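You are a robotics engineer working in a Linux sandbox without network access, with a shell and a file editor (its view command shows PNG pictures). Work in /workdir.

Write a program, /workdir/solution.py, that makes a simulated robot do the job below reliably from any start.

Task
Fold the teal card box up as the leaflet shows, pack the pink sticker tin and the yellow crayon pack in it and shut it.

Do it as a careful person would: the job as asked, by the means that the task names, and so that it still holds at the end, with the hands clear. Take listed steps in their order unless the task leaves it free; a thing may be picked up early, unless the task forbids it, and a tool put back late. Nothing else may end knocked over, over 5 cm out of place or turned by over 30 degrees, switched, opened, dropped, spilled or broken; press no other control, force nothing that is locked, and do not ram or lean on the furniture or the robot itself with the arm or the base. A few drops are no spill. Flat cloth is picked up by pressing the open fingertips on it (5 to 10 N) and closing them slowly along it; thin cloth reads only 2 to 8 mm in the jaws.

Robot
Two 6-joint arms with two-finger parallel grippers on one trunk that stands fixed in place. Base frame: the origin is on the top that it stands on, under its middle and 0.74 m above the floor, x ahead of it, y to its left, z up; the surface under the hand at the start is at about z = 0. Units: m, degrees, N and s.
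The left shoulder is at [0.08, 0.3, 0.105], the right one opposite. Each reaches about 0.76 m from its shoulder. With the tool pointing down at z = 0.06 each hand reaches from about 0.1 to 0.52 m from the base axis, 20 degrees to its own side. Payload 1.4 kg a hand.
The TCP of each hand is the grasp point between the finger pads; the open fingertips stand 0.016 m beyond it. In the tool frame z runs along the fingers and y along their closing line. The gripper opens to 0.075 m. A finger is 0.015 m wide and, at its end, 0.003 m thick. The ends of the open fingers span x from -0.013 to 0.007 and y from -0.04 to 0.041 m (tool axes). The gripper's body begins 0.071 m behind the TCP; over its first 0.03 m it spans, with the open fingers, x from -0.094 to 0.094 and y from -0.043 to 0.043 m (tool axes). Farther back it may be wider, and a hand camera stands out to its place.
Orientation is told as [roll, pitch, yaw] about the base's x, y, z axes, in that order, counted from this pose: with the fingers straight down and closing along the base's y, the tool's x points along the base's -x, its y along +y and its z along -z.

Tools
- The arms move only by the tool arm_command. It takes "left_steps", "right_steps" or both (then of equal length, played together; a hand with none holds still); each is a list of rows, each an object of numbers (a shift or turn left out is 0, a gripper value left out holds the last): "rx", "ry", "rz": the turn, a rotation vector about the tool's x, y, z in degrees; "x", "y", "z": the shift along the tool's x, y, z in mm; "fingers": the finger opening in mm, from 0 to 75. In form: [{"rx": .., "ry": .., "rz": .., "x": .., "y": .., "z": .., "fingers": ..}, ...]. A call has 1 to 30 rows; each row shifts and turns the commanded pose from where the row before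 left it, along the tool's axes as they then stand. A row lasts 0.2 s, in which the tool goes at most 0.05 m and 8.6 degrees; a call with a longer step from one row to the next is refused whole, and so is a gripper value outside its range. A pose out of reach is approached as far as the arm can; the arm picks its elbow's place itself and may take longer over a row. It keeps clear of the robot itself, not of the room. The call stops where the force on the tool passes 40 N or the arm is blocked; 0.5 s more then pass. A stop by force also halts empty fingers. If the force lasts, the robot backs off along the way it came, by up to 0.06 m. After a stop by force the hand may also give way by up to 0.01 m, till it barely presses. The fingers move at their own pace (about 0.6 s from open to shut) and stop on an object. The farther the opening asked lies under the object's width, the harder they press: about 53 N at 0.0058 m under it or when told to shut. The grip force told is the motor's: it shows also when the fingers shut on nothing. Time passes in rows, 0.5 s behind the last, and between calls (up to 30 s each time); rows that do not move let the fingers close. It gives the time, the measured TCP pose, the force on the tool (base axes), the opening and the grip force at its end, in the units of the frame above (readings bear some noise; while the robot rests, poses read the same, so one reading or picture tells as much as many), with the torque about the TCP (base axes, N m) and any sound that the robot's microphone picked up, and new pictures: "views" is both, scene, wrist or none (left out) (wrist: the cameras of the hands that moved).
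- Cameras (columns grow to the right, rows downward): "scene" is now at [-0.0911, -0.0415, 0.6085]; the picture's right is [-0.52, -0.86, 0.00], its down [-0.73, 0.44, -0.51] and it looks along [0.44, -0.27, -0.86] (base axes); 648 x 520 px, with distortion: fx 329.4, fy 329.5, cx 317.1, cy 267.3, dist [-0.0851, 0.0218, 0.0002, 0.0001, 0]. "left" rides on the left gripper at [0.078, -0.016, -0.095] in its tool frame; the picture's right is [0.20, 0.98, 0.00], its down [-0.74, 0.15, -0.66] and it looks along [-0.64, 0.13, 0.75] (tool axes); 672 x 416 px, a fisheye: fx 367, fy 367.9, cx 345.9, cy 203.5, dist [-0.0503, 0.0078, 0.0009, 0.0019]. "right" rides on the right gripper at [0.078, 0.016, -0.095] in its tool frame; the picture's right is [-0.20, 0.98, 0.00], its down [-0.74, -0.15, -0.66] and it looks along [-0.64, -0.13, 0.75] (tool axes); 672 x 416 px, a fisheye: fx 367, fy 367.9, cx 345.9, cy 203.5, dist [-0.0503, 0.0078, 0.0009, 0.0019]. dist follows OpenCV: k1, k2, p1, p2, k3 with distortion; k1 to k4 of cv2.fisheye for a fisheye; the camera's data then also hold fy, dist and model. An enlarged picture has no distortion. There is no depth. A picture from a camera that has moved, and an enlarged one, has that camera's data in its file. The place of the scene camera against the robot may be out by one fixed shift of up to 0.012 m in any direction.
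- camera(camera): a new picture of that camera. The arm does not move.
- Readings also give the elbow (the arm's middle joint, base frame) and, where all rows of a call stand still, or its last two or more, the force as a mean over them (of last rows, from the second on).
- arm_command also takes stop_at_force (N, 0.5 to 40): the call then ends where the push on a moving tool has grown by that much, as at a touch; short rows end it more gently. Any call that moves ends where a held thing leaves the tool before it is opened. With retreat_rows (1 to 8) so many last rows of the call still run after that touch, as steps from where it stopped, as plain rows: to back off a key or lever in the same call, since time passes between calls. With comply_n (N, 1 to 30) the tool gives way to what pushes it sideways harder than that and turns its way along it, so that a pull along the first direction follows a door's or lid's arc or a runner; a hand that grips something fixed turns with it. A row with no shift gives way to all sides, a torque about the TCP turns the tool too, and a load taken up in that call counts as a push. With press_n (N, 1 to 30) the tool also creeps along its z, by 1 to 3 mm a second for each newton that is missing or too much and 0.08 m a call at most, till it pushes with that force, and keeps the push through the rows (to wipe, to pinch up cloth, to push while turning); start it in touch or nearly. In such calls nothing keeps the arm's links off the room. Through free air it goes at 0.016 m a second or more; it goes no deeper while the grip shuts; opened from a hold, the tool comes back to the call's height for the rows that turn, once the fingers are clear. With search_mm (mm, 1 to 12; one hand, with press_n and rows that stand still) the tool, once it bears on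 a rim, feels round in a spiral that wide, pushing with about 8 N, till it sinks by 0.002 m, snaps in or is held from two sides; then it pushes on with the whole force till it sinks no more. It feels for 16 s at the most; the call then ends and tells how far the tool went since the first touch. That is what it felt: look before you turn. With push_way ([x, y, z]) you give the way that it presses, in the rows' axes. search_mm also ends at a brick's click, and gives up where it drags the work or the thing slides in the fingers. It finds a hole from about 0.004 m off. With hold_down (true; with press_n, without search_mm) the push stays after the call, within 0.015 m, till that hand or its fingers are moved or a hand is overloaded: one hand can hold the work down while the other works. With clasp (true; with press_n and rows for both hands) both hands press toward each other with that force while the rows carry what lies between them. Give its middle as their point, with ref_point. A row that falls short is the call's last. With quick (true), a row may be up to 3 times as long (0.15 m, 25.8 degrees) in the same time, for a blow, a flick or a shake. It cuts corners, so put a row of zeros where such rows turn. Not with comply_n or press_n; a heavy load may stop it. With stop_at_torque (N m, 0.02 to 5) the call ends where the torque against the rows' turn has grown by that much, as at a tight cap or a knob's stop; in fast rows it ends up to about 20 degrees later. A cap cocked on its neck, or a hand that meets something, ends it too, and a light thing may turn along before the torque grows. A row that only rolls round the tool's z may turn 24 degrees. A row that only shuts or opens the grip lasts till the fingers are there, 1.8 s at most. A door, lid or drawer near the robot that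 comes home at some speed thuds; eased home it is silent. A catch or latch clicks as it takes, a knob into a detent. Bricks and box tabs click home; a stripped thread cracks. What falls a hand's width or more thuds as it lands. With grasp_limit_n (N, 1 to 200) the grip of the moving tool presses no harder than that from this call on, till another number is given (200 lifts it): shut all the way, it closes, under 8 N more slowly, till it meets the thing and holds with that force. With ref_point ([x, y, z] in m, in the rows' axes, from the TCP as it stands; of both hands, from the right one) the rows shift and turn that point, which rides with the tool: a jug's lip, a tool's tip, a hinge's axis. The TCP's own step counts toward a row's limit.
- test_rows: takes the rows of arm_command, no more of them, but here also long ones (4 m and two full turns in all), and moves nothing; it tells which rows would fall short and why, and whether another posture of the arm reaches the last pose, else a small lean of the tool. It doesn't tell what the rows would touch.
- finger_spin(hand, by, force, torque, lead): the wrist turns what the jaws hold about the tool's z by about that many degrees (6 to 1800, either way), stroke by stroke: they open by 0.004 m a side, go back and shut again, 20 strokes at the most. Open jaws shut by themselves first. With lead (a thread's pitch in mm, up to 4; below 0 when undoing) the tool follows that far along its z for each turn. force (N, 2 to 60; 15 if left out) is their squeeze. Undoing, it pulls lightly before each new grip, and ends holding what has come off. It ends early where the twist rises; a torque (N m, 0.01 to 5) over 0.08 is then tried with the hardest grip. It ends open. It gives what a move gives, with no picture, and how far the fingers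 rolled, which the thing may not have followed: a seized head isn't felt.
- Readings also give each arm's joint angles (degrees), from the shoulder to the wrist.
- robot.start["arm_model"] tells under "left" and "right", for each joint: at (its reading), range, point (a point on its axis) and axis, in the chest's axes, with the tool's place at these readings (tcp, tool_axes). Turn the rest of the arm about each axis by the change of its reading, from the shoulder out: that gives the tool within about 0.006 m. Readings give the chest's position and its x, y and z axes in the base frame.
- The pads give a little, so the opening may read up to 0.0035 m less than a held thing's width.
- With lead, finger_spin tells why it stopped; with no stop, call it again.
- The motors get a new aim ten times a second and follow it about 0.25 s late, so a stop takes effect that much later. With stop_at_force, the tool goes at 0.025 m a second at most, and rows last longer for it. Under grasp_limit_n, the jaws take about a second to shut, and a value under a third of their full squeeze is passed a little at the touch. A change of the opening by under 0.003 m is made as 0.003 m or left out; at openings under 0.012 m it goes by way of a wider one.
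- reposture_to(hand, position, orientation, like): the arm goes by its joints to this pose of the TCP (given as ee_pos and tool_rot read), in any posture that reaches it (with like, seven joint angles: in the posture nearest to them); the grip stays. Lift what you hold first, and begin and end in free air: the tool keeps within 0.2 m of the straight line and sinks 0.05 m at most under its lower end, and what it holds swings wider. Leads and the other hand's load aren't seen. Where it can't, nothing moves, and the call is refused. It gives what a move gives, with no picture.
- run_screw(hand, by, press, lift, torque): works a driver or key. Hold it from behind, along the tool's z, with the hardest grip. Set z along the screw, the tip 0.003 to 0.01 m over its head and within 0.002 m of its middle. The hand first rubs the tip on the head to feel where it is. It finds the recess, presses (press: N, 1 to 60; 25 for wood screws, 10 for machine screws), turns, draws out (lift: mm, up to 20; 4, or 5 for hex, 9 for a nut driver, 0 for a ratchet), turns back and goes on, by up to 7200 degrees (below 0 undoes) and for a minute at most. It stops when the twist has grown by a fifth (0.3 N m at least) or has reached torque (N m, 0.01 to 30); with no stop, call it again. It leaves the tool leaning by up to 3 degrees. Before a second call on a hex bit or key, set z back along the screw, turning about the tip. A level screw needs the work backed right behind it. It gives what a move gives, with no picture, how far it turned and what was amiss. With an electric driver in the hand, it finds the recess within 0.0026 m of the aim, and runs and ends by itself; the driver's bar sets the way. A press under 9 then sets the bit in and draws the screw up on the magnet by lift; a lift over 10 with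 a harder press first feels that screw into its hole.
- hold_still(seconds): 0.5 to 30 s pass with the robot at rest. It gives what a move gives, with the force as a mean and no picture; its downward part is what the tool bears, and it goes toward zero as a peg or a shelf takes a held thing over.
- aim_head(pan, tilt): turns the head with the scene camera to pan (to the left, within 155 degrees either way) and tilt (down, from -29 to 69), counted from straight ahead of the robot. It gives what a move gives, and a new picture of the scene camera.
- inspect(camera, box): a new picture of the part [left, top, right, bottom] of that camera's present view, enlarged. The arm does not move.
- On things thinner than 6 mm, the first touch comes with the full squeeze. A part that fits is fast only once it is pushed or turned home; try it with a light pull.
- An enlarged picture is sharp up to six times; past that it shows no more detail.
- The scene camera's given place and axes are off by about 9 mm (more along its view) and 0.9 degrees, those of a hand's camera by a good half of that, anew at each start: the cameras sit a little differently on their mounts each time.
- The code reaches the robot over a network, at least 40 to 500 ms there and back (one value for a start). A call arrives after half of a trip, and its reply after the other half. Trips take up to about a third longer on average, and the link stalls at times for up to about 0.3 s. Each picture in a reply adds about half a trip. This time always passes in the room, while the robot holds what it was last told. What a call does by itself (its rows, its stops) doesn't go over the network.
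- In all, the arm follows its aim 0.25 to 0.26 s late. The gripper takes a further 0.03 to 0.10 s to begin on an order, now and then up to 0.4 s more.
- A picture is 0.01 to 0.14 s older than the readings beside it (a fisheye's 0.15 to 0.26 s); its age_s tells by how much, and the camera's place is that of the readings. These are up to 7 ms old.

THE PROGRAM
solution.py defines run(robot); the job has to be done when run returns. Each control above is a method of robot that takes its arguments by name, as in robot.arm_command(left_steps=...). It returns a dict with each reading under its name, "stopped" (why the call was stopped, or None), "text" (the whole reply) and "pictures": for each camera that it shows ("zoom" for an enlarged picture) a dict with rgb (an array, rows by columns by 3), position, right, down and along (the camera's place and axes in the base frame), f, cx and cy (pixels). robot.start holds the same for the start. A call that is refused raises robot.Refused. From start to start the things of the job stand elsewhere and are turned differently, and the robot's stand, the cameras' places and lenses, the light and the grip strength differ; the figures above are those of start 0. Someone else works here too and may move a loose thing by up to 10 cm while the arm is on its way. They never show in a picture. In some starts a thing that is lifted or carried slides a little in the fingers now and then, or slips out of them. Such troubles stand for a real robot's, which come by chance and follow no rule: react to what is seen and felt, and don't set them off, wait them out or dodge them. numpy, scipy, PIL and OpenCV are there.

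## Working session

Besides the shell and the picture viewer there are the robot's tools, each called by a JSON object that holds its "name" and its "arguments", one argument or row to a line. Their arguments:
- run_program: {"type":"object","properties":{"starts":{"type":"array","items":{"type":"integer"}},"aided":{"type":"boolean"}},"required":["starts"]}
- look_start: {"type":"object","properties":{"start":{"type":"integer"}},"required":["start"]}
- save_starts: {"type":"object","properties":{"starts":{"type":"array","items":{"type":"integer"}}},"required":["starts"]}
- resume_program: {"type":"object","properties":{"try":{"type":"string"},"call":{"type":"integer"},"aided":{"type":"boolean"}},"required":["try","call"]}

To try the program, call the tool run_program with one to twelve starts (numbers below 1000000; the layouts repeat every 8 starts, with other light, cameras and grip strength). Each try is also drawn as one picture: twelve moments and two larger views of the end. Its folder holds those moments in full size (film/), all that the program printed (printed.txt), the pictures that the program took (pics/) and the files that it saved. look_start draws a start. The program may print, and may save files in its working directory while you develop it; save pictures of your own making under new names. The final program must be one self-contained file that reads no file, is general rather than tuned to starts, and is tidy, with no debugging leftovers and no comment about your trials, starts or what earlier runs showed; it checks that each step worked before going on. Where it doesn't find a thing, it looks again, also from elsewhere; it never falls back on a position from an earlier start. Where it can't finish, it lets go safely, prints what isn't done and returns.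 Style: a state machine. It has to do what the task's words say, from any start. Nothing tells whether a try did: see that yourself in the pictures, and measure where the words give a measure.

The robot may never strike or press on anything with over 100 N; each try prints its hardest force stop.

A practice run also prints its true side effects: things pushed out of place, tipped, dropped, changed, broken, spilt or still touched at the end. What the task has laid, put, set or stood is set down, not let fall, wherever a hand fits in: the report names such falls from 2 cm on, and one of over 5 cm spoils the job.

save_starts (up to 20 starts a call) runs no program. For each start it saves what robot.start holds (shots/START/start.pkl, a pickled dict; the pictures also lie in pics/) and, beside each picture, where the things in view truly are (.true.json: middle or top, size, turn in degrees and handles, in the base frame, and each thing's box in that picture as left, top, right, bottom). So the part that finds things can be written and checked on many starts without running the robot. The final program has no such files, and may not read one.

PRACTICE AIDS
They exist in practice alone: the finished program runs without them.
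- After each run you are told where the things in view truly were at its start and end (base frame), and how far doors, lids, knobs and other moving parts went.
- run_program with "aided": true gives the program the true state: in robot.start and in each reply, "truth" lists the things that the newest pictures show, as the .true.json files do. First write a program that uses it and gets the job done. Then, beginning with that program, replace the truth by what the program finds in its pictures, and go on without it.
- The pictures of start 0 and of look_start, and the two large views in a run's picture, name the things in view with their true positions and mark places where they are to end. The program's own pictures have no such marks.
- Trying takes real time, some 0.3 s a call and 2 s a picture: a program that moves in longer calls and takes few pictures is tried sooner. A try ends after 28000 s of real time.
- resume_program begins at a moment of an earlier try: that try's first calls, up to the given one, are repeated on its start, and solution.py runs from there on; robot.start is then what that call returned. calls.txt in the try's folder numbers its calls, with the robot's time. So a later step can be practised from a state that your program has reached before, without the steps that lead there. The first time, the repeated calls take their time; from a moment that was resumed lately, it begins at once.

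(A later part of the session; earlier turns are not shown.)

```bash
cd /workdir; cat src/c_sight.py
```

```text
# ---------------------------------------------------------------- pictures

TEAL_LEVEL, FACING = 0.15, 9.0


def disc(size):
    return cv2.getStructuringElement(cv2.MORPH_ELLIPSE, (size, size))


class View:
    """A picture and its camera, whose pose has the picture's right, its down and the line of sight as axes."""

    def __init__(self, picture):
        self.pose = shift(*np.array(picture["position"]) * 1000)
        self.pose[:3, :3] = Rotation.from_matrix(np.c_[picture["right"], picture["down"], picture["along"]]).as_matrix()
        self.focal = np.array([picture["f"], picture.get("fy", picture["f"])])
        self.centre = np.array([picture["cx"], picture["cy"]])
        self.lens, self.fisheye = picture.get("dist", np.zeros(5)), picture.get("model") == "fisheye"
        self.colours = cv2.GaussianBlur(picture["rgb"].astype(np.float32), (0, 0), 0.8)
        self.size = np.array(self.colours.shape[1::-1])
        red, cool = self.colours[..., 0], self.colours[..., 1:].min(-1)
        self.teal = (cool - red) / (cool + red + 12)
        self.light = self.colours.mean(-1)
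        bright = np.percentile(self.light, 85)
        dark = (self.light < 0.42 * bright) & (self.teal < TEAL_LEVEL)
        self.dark = cv2.morphologyEx(dark.astype(np.uint8), cv2.MORPH_OPEN, disc(7)) > 0
        self.blind = self.dark.copy()

    def hide(self, centres, radii):
        """Disregard what lies behind these balls."""
        mask = self.blind.astype(np.uint8)
        for centre, radius in zip(centres, radii):
            way = centre - self.pose[:3, 3]
            if unit(way) @ self.pose[:3, 2] > 0.2 and np.linalg.norm(way) > 1.3 * radius:
                aside = unit(cross(way, self.pose[:3, 0]))
                turns = np.linspace(0, 2 * np.pi, 12)[:, None]
                ring = centre + radius * (aside * np.cos(turns) + cross(unit(way), aside) * np.sin(turns))
                cv2.fillPoly(mask, [self.pixels(ring).astype(np.int32)], 1)
        self.blind = mask > 0

    def covered(self, points):
        """The mask of these points' hull."""
        hull = cv2.convexHull(self.pixels(points).astype(np.int32))
        return cv2.fillPoly(np.zeros(self.blind.shape, np.uint8), [hull], 1) > 0

    def evidence(self, mask, unknown=False):
        """1 where the mask holds, -1 where it doesn't, 0 where that can't be seen."""
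        return cv2.GaussianBlur(np.where(mask, 1, np.where(self.blind, 0, -1)).astype(np.float32) * ~np.asarray(unknown), (0, 0), 1.5)

    def pixels(self, points, pose=None):
        x, y, z = np.moveaxis(carry(inverse(self.pose if pose is None else pose), points), -1, 0)
        radius, k = np.hypot(x, y) + 1e-9, self.lens
        angle = np.minimum(np.arctan2(radius, z), 1.4 if self.fisheye else 1.15)
        r = angle if self.fisheye else np.tan(angle)
        r = r * np.polyval([k[3], k[2], k[1], k[0], 1] if self.fisheye else [k[4], k[1], k[0], 1], r * r)
        return np.stack([x, y], -1) * (r / radius)[..., None] * self.focal + self.centre

    def rays(self, pixels):
        """Directions in the base frame."""
        flat = (np.asarray(pixels, float) - self.centre) / self.focal
        angles = np.linspace(0, 1.4 if self.fisheye else 1.15, 500)
        table = self.pixels(np.c_[np.sin(angles), 0 * angles, np.cos(angles)], np.eye(4))[:, 0]
        angle = np.interp(np.linalg.norm(flat, axis=-1), (table - self.centre[0]) / self.focal[0], angles)[..., None]
        return np.concatenate([unit(flat) * np.sin(angle), np.cos(angle)], -1) @ self.pose[:3, :3].T

    def on_level(self, pixels, height=0.0):
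        rays = self.rays(pixels)
        return self.pose[:3, 3] + rays * ((height - self.pose[2, 3]) / np.minimum(rays[..., 2:], -1e-3))

    def shows(self, pixels, margin=2):
        return ((pixels >= margin) & (pixels <= self.size - 1 - margin)).all(-1)

    def sample(self, layer, pixels, outside=False):
        column, row = np.moveaxis(np.clip(np.rint(pixels), 0, self.size - 1).astype(int), -1, 0)
        return np.where(self.shows(pixels), layer[row, column], outside)

    def border(self, score, level):
        """Points where the score falls through the level, and the directions in which it does; none beside the robot."""
        slope = np.stack([cv2.Sobel(cv2.GaussianBlur(score, (0, 0), 1.0), cv2.CV_32F, *order) for order in ((1, 0), (0, 1))], -1)
        points = []
        for step in (1, 0), (0, 1):
            here, there = score[:-1, :-1] - level, score[step[1]:, step[0]:][:self.size[1] - 1, :self.size[0] - 1] - level
            row, column = np.nonzero((here * there < 0) & (np.abs(slope[:-1, :-1, step[1]]) >= np.abs(slope[:-1, :-1, step[0]])))
            points.append(np.c_[column, row] + np.outer(here[row, column] / (here - there)[row, column], step))
        points = np.vstack(points)
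        column, row = np.rint(points).astype(int).T
        outward = -unit(slope[row, column])
        kept = ~self.sample(self.dark, points + 3 * outward, True) | ~self.sample(self.dark, points + 12 * outward, True)
        return points[kept], outward[kept]

    def card_border(self):
        points, outward = self.border(self.teal, TEAL_LEVEL)
        return points, cKDTree(np.c_[points, FACING * outward])

    def nearest(self, pixels, outward):
        """For each point of a foreseen rim, the nearest point of the card's border that faces the same way, and how far off."""
        points, tree = self.card_border
        if not len(points):
            return pixels, np.full(len(pixels), 99.0)
        found = points[tree.query(np.c_[pixels, FACING * outward])[1]]
        distance = np.linalg.norm(found - pixels, axis=-1)
        return found, distance


# ---------------------------------------------------------------- the box in a picture

def along_outline(outline, spacing):
    """Points along an outline and the outward normals there."""
    points, normals = [], []
    for a, b in zip(outline, np.roll(outline, -1, 0)):
        count, normal = int(np.linalg.norm(b - a) / spacing), unit(np.array([b[1] - a[1], a[0] - b[0]]))
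        points += [a + (b - a) * (i + 0.5) / count for i in range(count)]
        normals += [normal * np.sign(cv2.contourArea(outline.astype(np.float32), True))] * count
    return np.array(points), np.array(normals)


def half_planes(outline):
    hull = ConvexHull(outline).equations
    return np.vstack([hull, np.tile(hull[0], (8 - len(hull), 1))])


NAMES = list(PANELS)
RIMS = [along_outline(OUTLINE[name], 4.5) for name in NAMES]
RIM_PANEL = np.repeat(np.arange(len(NAMES)), [len(points) for points, _ in RIMS])
RIM_POINT, RIM_NORMAL = (np.vstack(part) for part in zip(*RIMS))
HALF_PLANES = np.array([half_planes(OUTLINE[name]) for name in NAMES])


def panel_frames(box):
    return np.array(list(box.frames().values()))


def on_panels(frames, panels, local):
    return np.einsum("nij,nj->ni", frames[panels, :3, :3], local) + frames[panels, :3, 3]


def first_hit(frames, eye, points, own):
    """How far behind each point its line of sight first meets a panel other than its own."""
    local_eye = np.einsum("pji,pj->pi", frames[:, :3, :3], eye - frames[:, :3, 3])
    way = (points - eye) @ frames[:, :3, :3]
    part = (np.sign(local_eye[:, 2:]) * CARD / 2 - local_eye[:, 2:]) / (way[..., 2] + 1e-9)
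    met = local_eye[:, None, :2] + part[..., None] * way[..., :2]
    inside = ((met @ HALF_PLANES[..., :2].swapaxes(1, 2) + HALF_PLANES[:, None, :, 2]).max(-1) < 0) & (part > 0)
    inside[own, np.arange(len(points))] = False
    return (np.where(inside, part, np.inf).min(0) - 1) * np.linalg.norm(points - eye, axis=-1)


def is_cut():
    """Which rim points lie on a cut edge, not on a crease."""
    frames = panel_frames(Box(np.eye(4)))
    beyond = on_panels(frames, RIM_PANEL, np.c_[RIM_POINT + 1.6 * RIM_NORMAL, np.zeros(len(RIM_POINT))])
    return np.isinf(first_hit(frames, 1e5 * UP, beyond, RIM_PANEL))


RIM_IS_CUT = is_cut()


class Rim:
    """The points of the box's rim at which this view should pass from teal to something else."""

    def __init__(self, view, box, pose=None, among=NAMES):
        pose = view.pose if pose is None else pose
        frames, eye = panel_frames(box), pose[:3, 3]
        chosen = np.isin(RIM_PANEL, [NAMES.index(name) for name in among])
        panels, normals = RIM_PANEL[chosen], RIM_NORMAL[chosen]
        face = np.sign(dot(eye - frames[:, :3, 3], frames[:, :3, 2]))[panels]
        local = np.c_[RIM_POINT[chosen], face * CARD / 2]
        points = on_panels(frames, panels, local)
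        out = on_panels(frames, panels, local + np.c_[normals, 0 * face]) - points
        sight, grain = unit(eye - points), np.linalg.norm(eye - points, axis=-1) / view.focal[0]
        along = cross(out, frames[panels, :3, 2])
        across = unit(cross(sight, along))
        across *= np.sign(dot(across, out))[:, None]
        cut_width = -CARD * face * dot(across, frames[panels, :3, 2])
        behind = first_hit(frames, eye, points + across * (np.maximum(cut_width, 0) + 2.5 * grain)[:, None], panels)
        stands_out = np.isinf(behind) | (RIM_IS_CUT[chosen] & (cut_width > 1.6 * grain) & (behind > 2.5))
        pixels = view.pixels(points, pose)
        tangent = view.pixels(points + along, pose) - pixels
        outward = unit(tangent[:, ::-1] * [1, -1])
        outward *= np.sign(dot(outward, view.pixels(points + across, pose) - pixels))[:, None]
        kept = (stands_out & (first_hit(frames, eye, points - across * 2 * grain[:, None], panels) > -1.5) & view.shows(pixels, 5)
                & (dot(across, out) > 0.07) & (np.linalg.norm(tangent, axis=-1) * grain > 0.25)
                & ~view.sample(view.blind, pixels - 4 * outward))
        self.panels, self.local, self.pixels, self.outward = panels[kept], local[kept], pixels[kept], outward[kept]
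        self.found, self.distance = view.nearest(self.pixels, self.outward)

    def share(self, names=NAMES, within=2.5):
        """How many of these panels' points are in view, and which share of them is borne out."""
        mine = np.isin(self.panels, [NAMES.index(name) for name in names])
        return mine.sum(), (self.distance[mine] < within).sum() / max(mine.sum(), 1)


def least_squares(errors, values, spreads, rounds=3):
    """Values that make errors(values) small, with the given spreads about zero; and their covariance."""
    prior = np.diag(1 / np.asarray(spreads, float) ** 2)
    for _ in range(rounds):
        now = errors(values)
        slopes = np.stack([errors(values + 0.01 * step) - now for step in np.eye(len(values))], 1) / 0.01
        weighted = slopes.T / (1 + (now / 1.5) ** 2)
        covariance = np.linalg.inv(weighted @ slopes + prior)
        values = values - covariance @ (weighted @ now + prior @ values)
    return values, covariance


def align(view, model, spreads, reaches, among=NAMES):
    """Fit the values of model(values) -> (box, camera pose) to the picture, looking ever less far for each rim point."""
    values = np.zeros(len(spreads))
    for reach in reaches:
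        rim = Rim(view, *model(values), among)
        near = rim.distance < reach

        def errors(trial):
            box, pose = model(trial)
            pixels = view.pixels(on_panels(panel_frames(box), rim.panels[near], rim.local[near]), pose)
            return dot(pixels - rim.found[near], rim.outward[near]) / max(0.25 * reach, 1.0)

        values, covariance = least_squares(errors, values, spreads, 2)
    return values, covariance, Rim(view, *model(values))


# ---------------------------------------------------------------- finding things

def best_place(view, evidence, points, weights, middle, reach, step):
    """The place within reach of middle (x, y, yaw) at which the weighted points agree best with the evidence,
    and that agreement, from -1 to 1."""
    middle, reach, step = (np.array(values, float) for values in (middle, reach, step))
    for _ in range(4):
        xs, ys, yaws = (m + s * np.arange(-(r // s), r // s + 1) for m, r, s in zip(middle, reach, step))
        grid = np.array([(x, y, 0) for x in xs for y in ys])
        scores = np.array([view.sample(evidence, view.pixels(carry(spin("z", yaw), points) + grid[:, None])) @ weights for yaw in yaws])
        turn, spot = np.unravel_index(scores.argmax(), scores.shape)
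        middle, reach, step = np.r_[grid[spot, :2], yaws[turn]], np.minimum(reach, 1.3 * step), step / 2.5
    return planar(*middle), scores.max() / np.abs(weights).sum()


NEAR, FAR = (24, 16, 11, 8, 6, 4, 3), (60, 45, 30, 20, 14, 10, 7, 5, 4, 3)


class Fit:
    """The box and the camera's pose, fitted to a picture. Each spread tells how far a value may stray; 0 holds it."""

    def __init__(self, view, box, place=0, camera=(0, 0), folds=None, reaches=NEAR):
        folds = folds or {}
        spreads = np.r_[place, place, 0.4 * place, np.repeat(camera, 3), list(folds.values())]

        def model(free):
            values = np.zeros(len(spreads))
            values[spreads > 0] = free
            angles = {name: box.folds[name] + change for name, change in zip(folds, values[9:])}
            return box.changed(box.place @ planar(*values[:3]), angles), view.pose @ twist(values[3:9])

        free, covariance, self.rim = align(view, model, spreads[spreads > 0], reaches)
        self.box, self.pose = model(free)
        self.doubts = dict(zip(folds, np.sqrt(np.diag(covariance))[len(free) - len(folds):]))
        self.count, self.share = self.rim.share()

    def merit(self):
        return self.count * (self.share - 0.4)


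def place_box(view, box, reach, step=(15, 15, 6)):
    """The box at the place near its own where most of its card falls on teal."""
    inset = np.vstack([on_panels(panel_frames(box.changed(HOME)), RIM_PANEL, np.c_[RIM_POINT - depth * RIM_NORMAL, 0 * RIM_PANEL])
                       [RIM_IS_CUT][start::8] for start, depth in ((0, 5), (4, 22))])
    evidence = view.evidence(cv2.morphologyEx((view.teal > 0.2).astype(np.uint8), cv2.MORPH_CLOSE, disc(5)) > 0)
    return box.changed(best_place(view, evidence, inset, np.ones(len(inset)), unplanar(box.place), reach, step)[0])


def find_blank(view):
    """The flat blank, wherever it lies, and the camera's pose that goes with it."""
    return max((Fit(view, place_box(view, Box(planar(220, 0, yaw)), (150, 330, 24)), 30, (1.0, 12)) for yaw in range(0, 360, 45)),
               key=Fit.merit)


def family(name):
    """A panel and those that hang on it."""
    return [name] + [member for child in NAMES if PANELS[child][0] == name for member in family(child)]


def bent(name, angle):
    """Creases' angles that turn a panel so far; the narrow wall top takes its part of the inner wall's turn."""
    if name != "inner wall":
        return {name: angle}
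    top = np.interp(angle, [0, 30, 107, 180], [0, 3, 35, 90])
    return {"wall top": top, name: angle - top}


def scan_fold(view, box, name):
    """The box with this crease at the angle that the picture bears out best."""
    def merit(trial):
        rim = Rim(view, trial, among=family(name))
        mine = rim.panels == NAMES.index(name)
        fitting = np.clip(1.6 - rim.distance / 3, 0, 1) - 0.45
        return fitting[mine].sum() + np.maximum(fitting[~mine], 0).sum() * 0.7

    return max([box] + [box.changed(folds=bent(name, angle)) for angle in np.arange(-6, 184 if name == "inner wall" else 122, 2.5)], key=merit)


CREASES = [name for name in NAMES if name != "base"]


def follow(view, box, moved, place=0, camera=(0, 0)):
    """Fit the box to a picture, with the creases in moved and any that don't agree with it sought anew."""
    fit = Fit(view, box, place, camera)
    given, doubted = view.pose, set(moved)
    for _ in range(2):
        box, view.pose = fit.box, fit.pose
        for name in CREASES:
            count, share = Rim(view, box, among=[name]).share(within=3.5)
            if name != "wall top" and (name in moved or count > 5 and share < 0.6):
                box = scan_fold(view, box, name)
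                doubted |= set(bent(name, 0))
        moved = ()
        fit = Fit(view, box, place, camera, {name: 8 if name in doubted else 1.0 for name in CREASES}, (7, 5, 4, 3))
    view.pose = given
    return fit


SHEET = shift(0, -96, 0) @ spin("x", -26)
SHEET_CORNERS = carry(SHEET, [(u, 0, w) for u in (-215, 215) for w in (0, 300)])
DRAWINGS = [(u, w) for u in (-147, -50, 48, 151) for w in (142, 230)] + [(u + aside, 52) for u in (-100, 101) for aside in (-22, 22)]
MARGINS = ([(u, w) for u in (-200, -98, 0, 100, 202) for w in (120, 185, 280)] + [(u, 52) for u in (-185, -25, 0, 35, 170)]
           + [(u, w) for u in (-147, -50, 48, 151) for w in (98, 187)])
LOW_DRAWINGS = ([(-151, 59), (-111, 91), (-48, 67), (-49, 45), (-86, 17), (-150, 43)], [(64, 16), (138, 16), (138, 84), (64, 84)])


def find_leaflet(view, box):
    """The leaflet's place, by its drawings, or None."""
    evidence = view.evidence(view.teal > table_tint(view, box) + 0.13, view.covered(np.vstack(list(box.corners().values()))))
    spots = [(u, w + up) for u, w in DRAWINGS for up in (-12, 12)] + MARGINS
    weights = np.repeat([1.0, -0.7], [2 * len(DRAWINGS), len(MARGINS)])
    place, score = best_place(view, evidence, carry(SHEET, np.insert(spots, 1, 0, 1)), weights, (480, 0, -90), (200, 450, 60), (18, 18, 6))
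    if score < 0.4:
        return None
    rim, outward = map(np.vstack, zip(*(along_outline(np.array(drawing, float), 8) for drawing in LOW_DRAWINGS)))
    spots, weights = np.vstack([spots, rim - 3 * outward, rim + 3 * outward]), np.r_[weights, np.repeat([0.5, -0.5], len(rim))]
    return best_place(view, evidence, carry(SHEET, np.insert(spots, 1, 0, 1)), weights, unplanar(place), (18, 18, 6), (3, 3, 1))[0]


def table_tint(view, box):
    """The teal score of the table top beside the box."""
    pixels = view.pixels(carry(box.place, [(u, v, 0) for u in (-165, 165) for v in range(-200, 340, 10)]))
    tints = view.sample(view.teal, pixels)[~view.sample(view.blind, pixels, True)]
    return np.percentile(tints, 35) if len(tints) else -0.08


def find_wall(view, box, leaflet):
    """A frame on the wall behind the leaflet, with x pointing into it."""
    table = np.abs(cv2.GaussianBlur(view.teal, (0, 0), 1.5) - table_tint(view, box)) < 0.028
    evidence = view.evidence(table, view.blind | view.covered(carry(leaflet, SHEET_CORNERS)) | (view.teal > 0.1))
    spots = np.array([(x, y, 0) for x in (-45, -15, 15, 45) for y in range(-600, 601, 15)], float)
    back = leaflet @ shift(0, 96) @ spin("z", 90)
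    x, y, yaw = unplanar(back)
    return best_place(view, evidence, spots, -np.sign(spots[:, 0]), (x + 60, y, yaw), (100, 0, 30), (12, 1, 3))[0]


ITEMS = {"pink sticker tin": np.array([85.0, 54.0, 17.0]), "yellow crayon pack": np.array([100.0, 50.0, 16.0])}


def find_item(view, name, floor=0.0):
    """The place of the item, by its colour and outline, and by how many mm the outline misses; None if it is not in view."""
    red, green, blue = np.moveaxis(view.colours / (view.colours.sum(-1, keepdims=True) + 30), -1, 0)
    own = (red + blue - 2 * green > 0.06) & (red > green) if name.startswith("pink") else (red + green - 2 * blue > 0.24) & (red > green - 0.02)
    size, found = ITEMS[name], []
    top = along_outline(np.array(mirrored([(size[0] / 2, -size[1] / 2), size[:2] / 2])), 2)[0]
    body = np.vstack([np.c_[top, np.full(len(top), floor + z)] for z in (0, size[2])])
    ways = np.array([(np.cos(turn), np.sin(turn)) for turn in np.radians(np.arange(0, 360, 10))]).T
    own = cv2.morphologyEx(cv2.morphologyEx(own.astype(np.uint8), cv2.MORPH_CLOSE, disc(5)), cv2.MORPH_OPEN, disc(5))
    for blob in cv2.findContours(own, cv2.RETR_EXTERNAL, cv2.CHAIN_APPROX_NONE)[0]:
        outline = view.on_level(blob[:, 0], floor + size[2])
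        (x, y), (length, width), yaw = cv2.minAreaRect(outline[:, :2].astype(np.float32))
        if not 0.3 < length * width / (size[0] * size[1]) < 2.2 or math.hypot(x, y) > 780 or x < -80:
            continue
        guess, extent = planar(x, y, yaw + 90 * (width > length)), (blob[:, 0] @ ways).max(0) + 0.5

        def errors(values):
            return (view.pixels(carry(guess @ planar(*values), body)) @ ways).max(0) - extent

        values = least_squares(errors, np.zeros(3), [20, 20, 15], 8)[0]
        grain = np.linalg.norm(outline[0] - view.pose[:3, 3]) / view.focal[0]
        found.append((guess @ planar(*values), np.sqrt(np.mean(errors(values) ** 2)) * grain))
    return min(found, key=lambda fit: fit[1], default=None)


# ---------------------------------------------------------------- the eyes

FINGERTIPS = np.array([[5.0, -39.0, TIP], [5.0, 39.0, TIP]])


def find_fingertips(views, mount):
    """Pixels of the open fingers' tips: whatever passes behind them, they stay dark in all of the views."""
    light, tips = np.max([view.colours[..., 1] / np.percentile(view.light, 85) for view in views], 0), []
    for column, row in views[0].pixels(FINGERTIPS, mount).astype(int):
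        patch = cv2.resize(light[row - 45:row + 60, column - 45:column + 45], None, fx=4, fy=4, interpolation=cv2.INTER_CUBIC)
        level = np.percentile(patch[-80:], 12) * 0.5 + np.percentile(patch[:80], 3) * 0.5
        _, labels, sizes, _ = cv2.connectedComponentsWithStats((patch < level).astype(np.uint8))
        rows, columns = np.nonzero(labels == 1 + sizes[1:, cv2.CC_STAT_AREA].argmax())
        tips.append((np.array([columns[rows < rows.min() + 12].mean(), rows.min()]) - 1.5) / 4 + [column - 45, row - 45])
    return np.array(tips)


class Eyes:
    """The three cameras, and what has been found out about their mounts and about the arms' readings."""

    def __init__(self, rig):
        self.rig, self.whole, self.head_error = rig, None, HOME
        self.mounts, self.offsets = {}, {hand: np.zeros(6) for hand in HANDS}

    def hide_arms(self, view, own=None):
        for arm in self.rig.arms.values():
            first = HAND_COUNT if arm is own else 0
            view.hide(balls(arm.hand, arm.joints()[None], arm.gap())[0, first:], BALL_RADII[first:] + 3)
        return view

    def from_head(self, picture):
        view = View(picture)
        view.pose = view.pose @ self.head_error
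        return self.hide_arms(view)

    def scene(self, pan=None, tilt=62):
        """The head's whole view; with a pan, after turning it."""
        reply = self.rig.ask("camera", camera="scene") if pan is None else self.rig.ask("aim_head", pan=pan, tilt=tilt)
        self.whole = self.from_head(reply["pictures"]["scene"])
        return self.whole

    def close_up(self, points):
        """The head's view of these points, enlarged."""
        pixels = self.whole.pixels(points)
        low, high = np.clip(pixels.min(0) - 16, 0, self.whole.size - 60), np.clip(pixels.max(0) + 16, 60, self.whole.size)
        return self.from_head(self.rig.ask("inspect", camera="scene", box=[int(v) for v in (*low, *high)])["pictures"]["zoom"])

    def wrist(self, arm):
        """The hand's view, once it has come to rest."""
        view = View(arm.stay(2, views="wrist")["pictures"][arm.hand])
        view.pose = arm.pose() @ self.mounts.setdefault(arm.hand, inverse(arm.reading()) @ view.pose)
        return self.hide_arms(view, arm)

    def set_mount(self, hand, views):
        """Find the hand's camera against its own open fingertips."""
        mount, tips = self.mounts[hand], find_fingertips(views, self.mounts[hand])

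        def errors(values):
            return 2 * (views[0].pixels(FINGERTIPS, mount @ twist(values)) - tips).ravel()

        values = least_squares(errors, np.zeros(6), [0.4, 0.4, 0.4, 6, 6, 6], 8)[0]
        P("mount", hand, values, errors(values))
        if np.abs(errors(values)).max() > 4 or np.abs(values).max() > 18:
            raise Hitch("the fingertips are not seen")
        self.mounts[hand] = mount @ twist(values)

    def solve(self, shots):
        """Find the joints' offsets from (hand, read joints, camera pose by the head's reckoning); gives the frame that
        puts that reckoning right."""
        def errors(values):
            offsets = dict(zip(HANDS, values[3:].reshape(2, 6)))
            return np.concatenate([untwist(inverse(pose_at(hand, joints + offsets[hand])) @ planar(*values[:3]) @ pose
                                           @ inverse(self.mounts[hand])) / [0.6, 0.6, 0.6, 2, 2, 2] for hand, joints, pose in shots])

        values = np.zeros(15)
        for softness in 12, 4, 1:
            values = least_squares(lambda trial: errors(trial) / softness, values, [15, 15, 1.5] + [2.0] * 12)[0]
        self.offsets = dict(zip(HANDS, values[3:].reshape(2, 6)))
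        self.forget()
        P("solve", values, "rms", np.sqrt((errors(values).reshape(-1, 6) ** 2).mean(0)) * [0.6, 0.6, 0.6, 2, 2, 2])
        return planar(*values[:3])

    def forget(self):
        """Go back to the offsets that hold best everywhere."""
        for hand in HANDS:
            self.rig.offsets[hand][:] = self.offsets[hand]

    def register(self, arm, box):
        """Set the arm's offsets to those that hold just here, by how its camera sees the box."""
        fit = Fit(self.wrist(arm), box, camera=(0.8, 6), folds=dict.fromkeys(CREASES, 1.0), reaches=FAR[1:])
        true = fit.pose @ inverse(self.mounts[arm.hand])
        error = true[:3, 3] - arm.pose()[:3, 3]
        P("register", arm.hand, fit.count, round(fit.share, 2), error)
        if fit.count < 30 or fit.share < 0.65 or np.linalg.norm(error) > 22:
            raise Hitch("the box is not where it was seen")
        arm.offsets += joints_for(arm.hand, true) - arm.joints()
```

```bash
cd /workdir; cat src/e_strokes.py
```

```text
# ---------------------------------------------------------------- the strokes

def sprung(angle):
    """Where a crease comes to rest after it was bent this far."""
    return 0.58 * (angle - 15.5)


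class LiftEdge(Stroke):
    """Pinch a flat panel between its edge and a fingertip behind its crease, and roll it up a little."""
    BEHIND, DIP, ROLL, PUSH = 9.0, -3.0, 30.0, 26

    def __init__(self, box, name, places, touched=()):
        self.depth = EDGE[name]
        self.crease = box.changed(HOME).crease(name)
        self.opening = min(WIDE, self.depth + 17)
        super().__init__(box, [(abs(x - np.mean(places)) * 0.04 + abs(tilt) * 0.4,
                                [self.pose(x, tilt, flip, lean) for lean in (self.DIP, self.ROLL)], (x, tilt, flip))
                               for x in places for tilt in (0, -10, 10) for flip in FLIPS], self.opening, (name, *touched))

    def pose(self, x, tilt, flip, lean):
        return fingertip(self.crease @ shift(x, -self.BEHIND, CARD / 2) @ spin("x", lean) @ spin("y", tilt), flip, self.opening / 2)

    def level(self, arm, axis):
        """Lean the pressed hand until its load has just passed to the finger on the card, the other still by the table."""
        def lean(angle):
            pivot = shift(*carry(arm.aim(), [0, 0, TIP]))
            arm.play([pivot @ twist(np.r_[axis * angle, 0, 0, 0]) @ inverse(pivot) @ arm.aim()] * 3, press_n=self.PUSH)
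            P("lean", angle, round(arm.torque() @ axis, 2))

        def on_card():
            return arm.torque() @ axis < -0.25

        for step, wanted in (-1.5, False), (1.0, True):
            for _ in range(9):
                if on_card() == wanted:
                    break
                lean(step)

    def do(self, job, arm, settings, holds):
        landing, pivot = job.box.place @ self.pose(*settings, self.DIP), job.box.place @ self.crease
        arm.travel(shift(z=35) @ landing, job.room(), self.opening)
        job.register(arm)
        arm.move([shift(z=20) @ landing, shift(z=5) @ landing])
        arm.stay(7, press_n=self.PUSH)
        self.level(arm, pivot[:3, 0])
        arm.stay(4, 0, press_n=self.PUSH, grasp_limit_n=14)
        show(arm, "pinch", job.box.place @ self.crease)
        pivot[:3, 3] = carry(arm.aim(), [0, -settings[-1] * arm.gap() / 2, TIP])
        arm.play([shift(z=5 * part) @ pivot @ spin("x", part * (self.ROLL - self.DIP)) @ inverse(pivot) @ arm.aim()
                  for part in np.linspace(0, 1, 10)[1:]])
        show(arm, "roll", job.box.place @ self.crease)
        arm.stay(2, WIDE, grasp_limit_n=200)
        arm.rise(35)


class FoldOver(Stroke):
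    """Hook a pad under a panel's raised edge and lay the panel over, farther than it is to stay, since it springs back.

    shape: for the panel and those that rise with it, the creases' angles at a few stations of the stroke.
    """

    def __init__(self, box, name, places, shape, force, spots, touched=()):
        self.home, self.depth, self.force = box.changed(HOME), EDGE[name], force
        self.root = self.home.changed(folds=dict.fromkeys(shape, 0)).frames()[name]
        stations = np.array([[box.folds[panel], *angles] for panel, angles in shape.items()])
        self.angles = np.linspace(stations[:, 0].sum(), stations[:, -1].sum(), 21)
        folds = [{panel: np.interp(angle, stations.sum(0), row) for panel, row in zip(shape, stations)} for angle in self.angles]
        self.frames = [inverse(self.root) @ self.home.changed(folds=fold).frames()[name] for fold in folds]
        self.under = min(13.0, carry(self.frames[0], [0, self.depth, 0])[2])
        ways = [(abs(x - np.mean(places)) * 0.03 + abs(tilt) * 0.15 + (30 + lean) * 0.45,
                 [self.pose(x, lean, tilt, flip, i) for i in range(0, 21, 5)], (x, lean, tilt, flip))
                for x in places for lean in (-30, -22, -15) for tilt in (-25, -12, 0, 12, 25) for flip in FLIPS]
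        super().__init__(box, ways, 36.0, (*shape, *touched), [Press(spots)], folds[15])

    def pad(self, x, lean, i, bite=0.0):
        """Where the outer fingertip is aimed at the stroke's i-th step.

        The edge sticks to the pad, so the hand has to take it over the top of its arc: it aims a little high, and in by bite.
        """
        angle = self.angles[i]
        aim = bite * np.array([0, -np.interp(angle, [90, 130], [1, 0]), np.interp(angle + -lean, [40, 70, 100, 120], [0, 0.4, 0.4, 0])])
        if angle < 90 + lean:
            return carry(self.frames[i], [x, self.depth, -CARD / 2]) + carry(spin("x", lean), aim - self.under * UP)
        return carry(self.frames[i], [x, self.depth - 13, -CARD / 2]) + carry(spin("x", lean), aim)

    def pose(self, x, lean, tilt, flip, i, bite=0.0):
        lean = np.interp(self.angles[i], [85, 155], [lean, min(lean / 2, -8)])
        return fingertip(self.root @ shift(*self.pad(x, lean, i, bite)) @ spin("x", lean) @ spin("y", tilt), flip, -18.0)

    def do(self, job, arm, settings, holds):
        place, root = job.box.place, job.box.place @ self.root
        landing = np.array([settings[0], carry(self.frames[0], [0, self.depth + 8, 0])[1], -CARD / 2])
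        start = shift(*root[:3, :3] @ (landing - self.pad(*settings[:2], 0))) @ place @ self.pose(*settings, 0)
        arm.travel(shift(z=30) @ start, job.room(), self.gap)
        self.holds[0].take(job, arm.other(), holds[0])
        job.register(arm)
        arm.move([shift(z=20) @ start, shift(z=6) @ start])
        arm.stay(6, press_n=4)
        P("error", (arm.pose() - start)[2, 3])
        level = shift(z=np.clip((arm.pose() - start)[2, 3], -8, 8) + 2)
        place, start = level @ place, level @ start
        arm.move([shift(*root[:3, 1] * -reach) @ start for reach in (10, 19)] + [place @ self.pose(*settings, i, 8) for i in range(21)])
        show(arm, "over", root)
        if self.force:
            arm.stay(10, press_n=self.force)
            show(arm, "press", root)
        arm.move([place @ self.pose(*settings, i) for i in range(20, 0, -1) if self.angles[i] > 50])
        arm.rise(35)


class RollInnerWall(Stroke):
    """Lead the inner wall over the ears with one finger while the other backs the front wall, and squeeze it home.

    The front wall is kept short of upright: past that it would lever the ears in under the inner wall.
    """
    CHAIN = ("front wall", "wall top", "inner wall")
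    # The three creases' angles, the inner fingertip's distance from the last of them, and the hand's lean.
    FREE = ((58, 2, 14, 32, 20), (76, 3, 15, 41, 20), (91, 6, 18, 46, 20), (92, 14, 27, 46, 20), (93, 32, 31, 46, 20),
            (93, 42, 42, 47, 20), (92, 38, 60, 48, 18))
    BACKED = ((90, 35, 74, 49, 14), (90, 32, 90, 49, 9), (90, 30, 106, 48, 4), (90, 36, 116, 46, 0))

    def __init__(self, box):
        self.home = box.changed(HOME)
        ways = [(abs(x) * 0.05 + abs(tilt) * 0.2, [pose for pose, _ in self.path(x, tilt, flip)[2::3]], (x, tilt, flip))
                for x in (-45, -20, 0, 20, 45) for tilt in (-24, -12, 0, 12, 24) for flip in FLIPS]
        super().__init__(box, ways, 50.0, (*self.CHAIN, "left front ear", "right front ear"), [Clamp(box), Seat()],
                         dict(zip(self.CHAIN, (90, 40, 40))))

    def path(self, x, tilt, flip):
        """The hand's poses and openings."""
        stations = [(carry(self.home.frames()["inner wall"], [0, 34, -42]), 20, 40)]
        for station in self.FREE + self.BACKED:
            *angles, reach, lean = station
            if station in self.FREE:
                angles[1:] = np.maximum(angles[1:], [self.home.folds[name] for name in self.CHAIN[1:]])
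            tip = carry(self.home.changed(folds=dict(zip(self.CHAIN, angles))).frames()["inner wall"], [0, reach, -CARD / 2])
            tip[1] -= np.interp(sum(angles), [120, 190], [3, 0])
            wall, closing = self.home.changed(folds={"front wall": angles[0]}).frames()["front wall"], spin("x", lean)[:3, 1]
            gap = (carry(inverse(wall), tip)[2] + CARD / 2) / (closing @ wall[:3, 2]) if station in self.BACKED else WIDE
            stations.append((tip, lean, gap))
        return [(fingertip(shift(x, *tip[1:]) @ spin("x", lean) @ spin("y", tilt), flip, -gap / 2), gap) for tip, lean, gap in stations]

    def do(self, job, arm, settings, holds):
        path = [(job.box.place @ pose, gap) for pose, gap in self.path(*settings)]
        arm.travel(shift(z=35) @ path[0][0], job.room(), path[0][1])
        self.holds[0].take(job, arm.other(), holds[0])
        job.register(arm)
        arm.move([shift(z=30) @ path[0][0], path[0][0]])
        poses, gaps = [], []
        for (a, gap_a), (b, gap_b) in zip(path, path[1:]):
            steps = between(a, b, 6, 4)
            poses += steps
            gaps += list(np.linspace(gap_a, gap_b, len(steps) + 1)[1:])
        arm.play(poses, gaps)
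        show(arm, "down")
        arm.play([shift(*job.box.place[:3, 1] * (5 - path[-1][1] / 2)) @ arm.aim()] * 6, 0, grasp_limit_n=40)
        show(arm, "squeezed")
        clamp, seat, other = *self.holds, arm.other()
        clamp.leave(other)
        job.box, clicks = job.box.changed(folds=dict.fromkeys(self.CHAIN, 90)), job.rig.clicks
        seat.take(job, other, holds[1])
        for _ in range(3):
            seat.push(other, 20)
            if arm.gap() > 12:
                raise Hitch("the inner wall has not gone down")
            arm.stay(2, 0, grasp_limit_n=8)
            for _ in range(2):
                if job.rig.clicks == clicks:
                    seat.push(other, 30)
            if job.rig.clicks > clicks:
                break
            seat.push(other, 6)
            arm.stay(3, 0, grasp_limit_n=200)
        arm.stay(2, 30, grasp_limit_n=200)
        seat.push(other, 30)
        arm.move([arm.aim() @ shift(z=-60)])


class TurnEar(Stroke):
    """Take an ear between the pads and turn it about its crease until it nearly meets its side wall."""
    SIDE_AT = 87.0

    def __init__(self, box, name, far, spots):
        self.name, self.side, self.home, self.far = name, PANELS[name][0], box.changed(HOME), far
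        self.up = np.sign(self.home.frames()[name][2, 0])
        ways = [(abs(tilt - 12) * 0.2, [self.pose(tilt, flip, angle) for angle in np.linspace(box.folds[name], far, 6)], (tilt, flip))
                for tilt in (-12, -6, 0, 6, 12, 18, 25) for flip in FLIPS]
        super().__init__(box, ways, 10.0, (name, self.side), [Press(spots, 12)], {name: 90})

    def pose(self, tilt, flip, angle):
        """Tilt leans the hand out toward the ear's end."""
        side = np.interp(angle - self.home.folds[self.name], [0, 40], [self.home.folds[self.side], self.SIDE_AT])
        ear = self.home.changed(folds={self.name: angle, self.side: side}).frames()[self.name]
        return fingertip(ear @ shift(6 * self.up, 42, 0) @ spin("y", 90 * self.up) @ spin("z", 90) @ spin("y", tilt), flip)

    def do(self, job, arm, settings, holds):
        place, first = job.box.place, self.home.folds[self.name]
        start = place @ self.pose(*settings, first)
        arm.travel(start @ shift(z=-40), job.room(), 36)
        self.holds[0].take(job, arm.other(), holds[0])
        job.register(arm)
        arm.move([start @ shift(z=-35), start])
        arm.stay(3, 0, grasp_limit_n=200)
        show(arm, "gripped")
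        if arm.gap() > 8:
            raise Hitch("the ear is not between the pads")
        arm.play([place @ self.pose(*settings, angle) for angle in np.linspace(first, self.far, int((self.far - first) / 7))])
        show(arm, "round")
        arm.play([place @ self.pose(*settings, angle) for angle in np.linspace(self.far, sprung(self.far), 11)])
        show(arm, "back")
        arm.stay(2, 24)
        arm.move([arm.aim() @ shift(z=-40)])


def glide(start, goal, count):
    """Places of the box on the way from start to goal, both included."""
    x, y, _ = unplanar(start)
    change = np.r_[goal[:2, 3] - start[:2, 3], unplanar(inverse(start) @ goal)[2]]
    return [planar(*(np.r_[x, y, unplanar(start)[2]] + part * change)) for part in np.linspace(0, 1, count)]


class Drag(Stroke):
    """Slide the flat card with fingertips pressed on its base."""
    TRAIL = 11.0

    def __init__(self, box, goal):
        self.goal = goal
        moves = inverse(box.place) @ np.array(glide(box.place, goal, 3))
        super().__init__(box, [(cost, moves @ pose, pose) for cost, pose in holds_at([(0, 0, 0), (0, 55, 0), (55, 0, 1), (55, 55, 1), (0, -50, 1)])],
                         0.0, ())

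    def do(self, job, arm, pose, holds):
        start = job.box.place @ pose
        arm.travel(shift(z=30) @ start, job.room(), 0)
        arm.move([shift(z=4) @ start])
        arm.stay(6, press_n=6)
        way = (self.goal - job.box.place)[:3, 3]
        arm.move([shift(*(way + unit(way) * self.TRAIL)) @ arm.aim()], step=8, press_n=6)
        arm.move([shift(*(25 * UP - unit(way) * self.TRAIL)) @ arm.aim()], step=8)


class Carry(Stroke):
    """Slide and turn the box, held by a wall that stands."""

    def __init__(self, box, goal, walls):
        self.goal = goal
        moves = inverse(box.place) @ np.array(glide(box.place, goal, 5))
        super().__init__(box, [(cost, [shift(z=35) @ grip, *(moves @ grip), shift(z=35) @ moves[-1] @ grip], grip)
                               for cost, grip in grips_on(box, walls)], 36.0, tuple(PANELS))

    def do(self, job, arm, grip, holds):
        start = job.box.place @ grip
        arm.travel(start @ shift(z=-45), job.room(), self.gap)
        job.register(arm)
        arm.move([start @ shift(z=-40), start])
        arm.stay(3, 0, grasp_limit_n=20)
        show(arm, "gripped")
        if arm.gap() > 8:
            raise Hitch("the wall is not between the pads")
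        arm.move([shift(z=1.5) @ place @ grip for place in glide(job.box.place, self.goal, 7)], step=12, turn=4)
        arm.stay(2, self.gap, grasp_limit_n=200)
        arm.move([arm.aim() @ shift(z=-45)])
```

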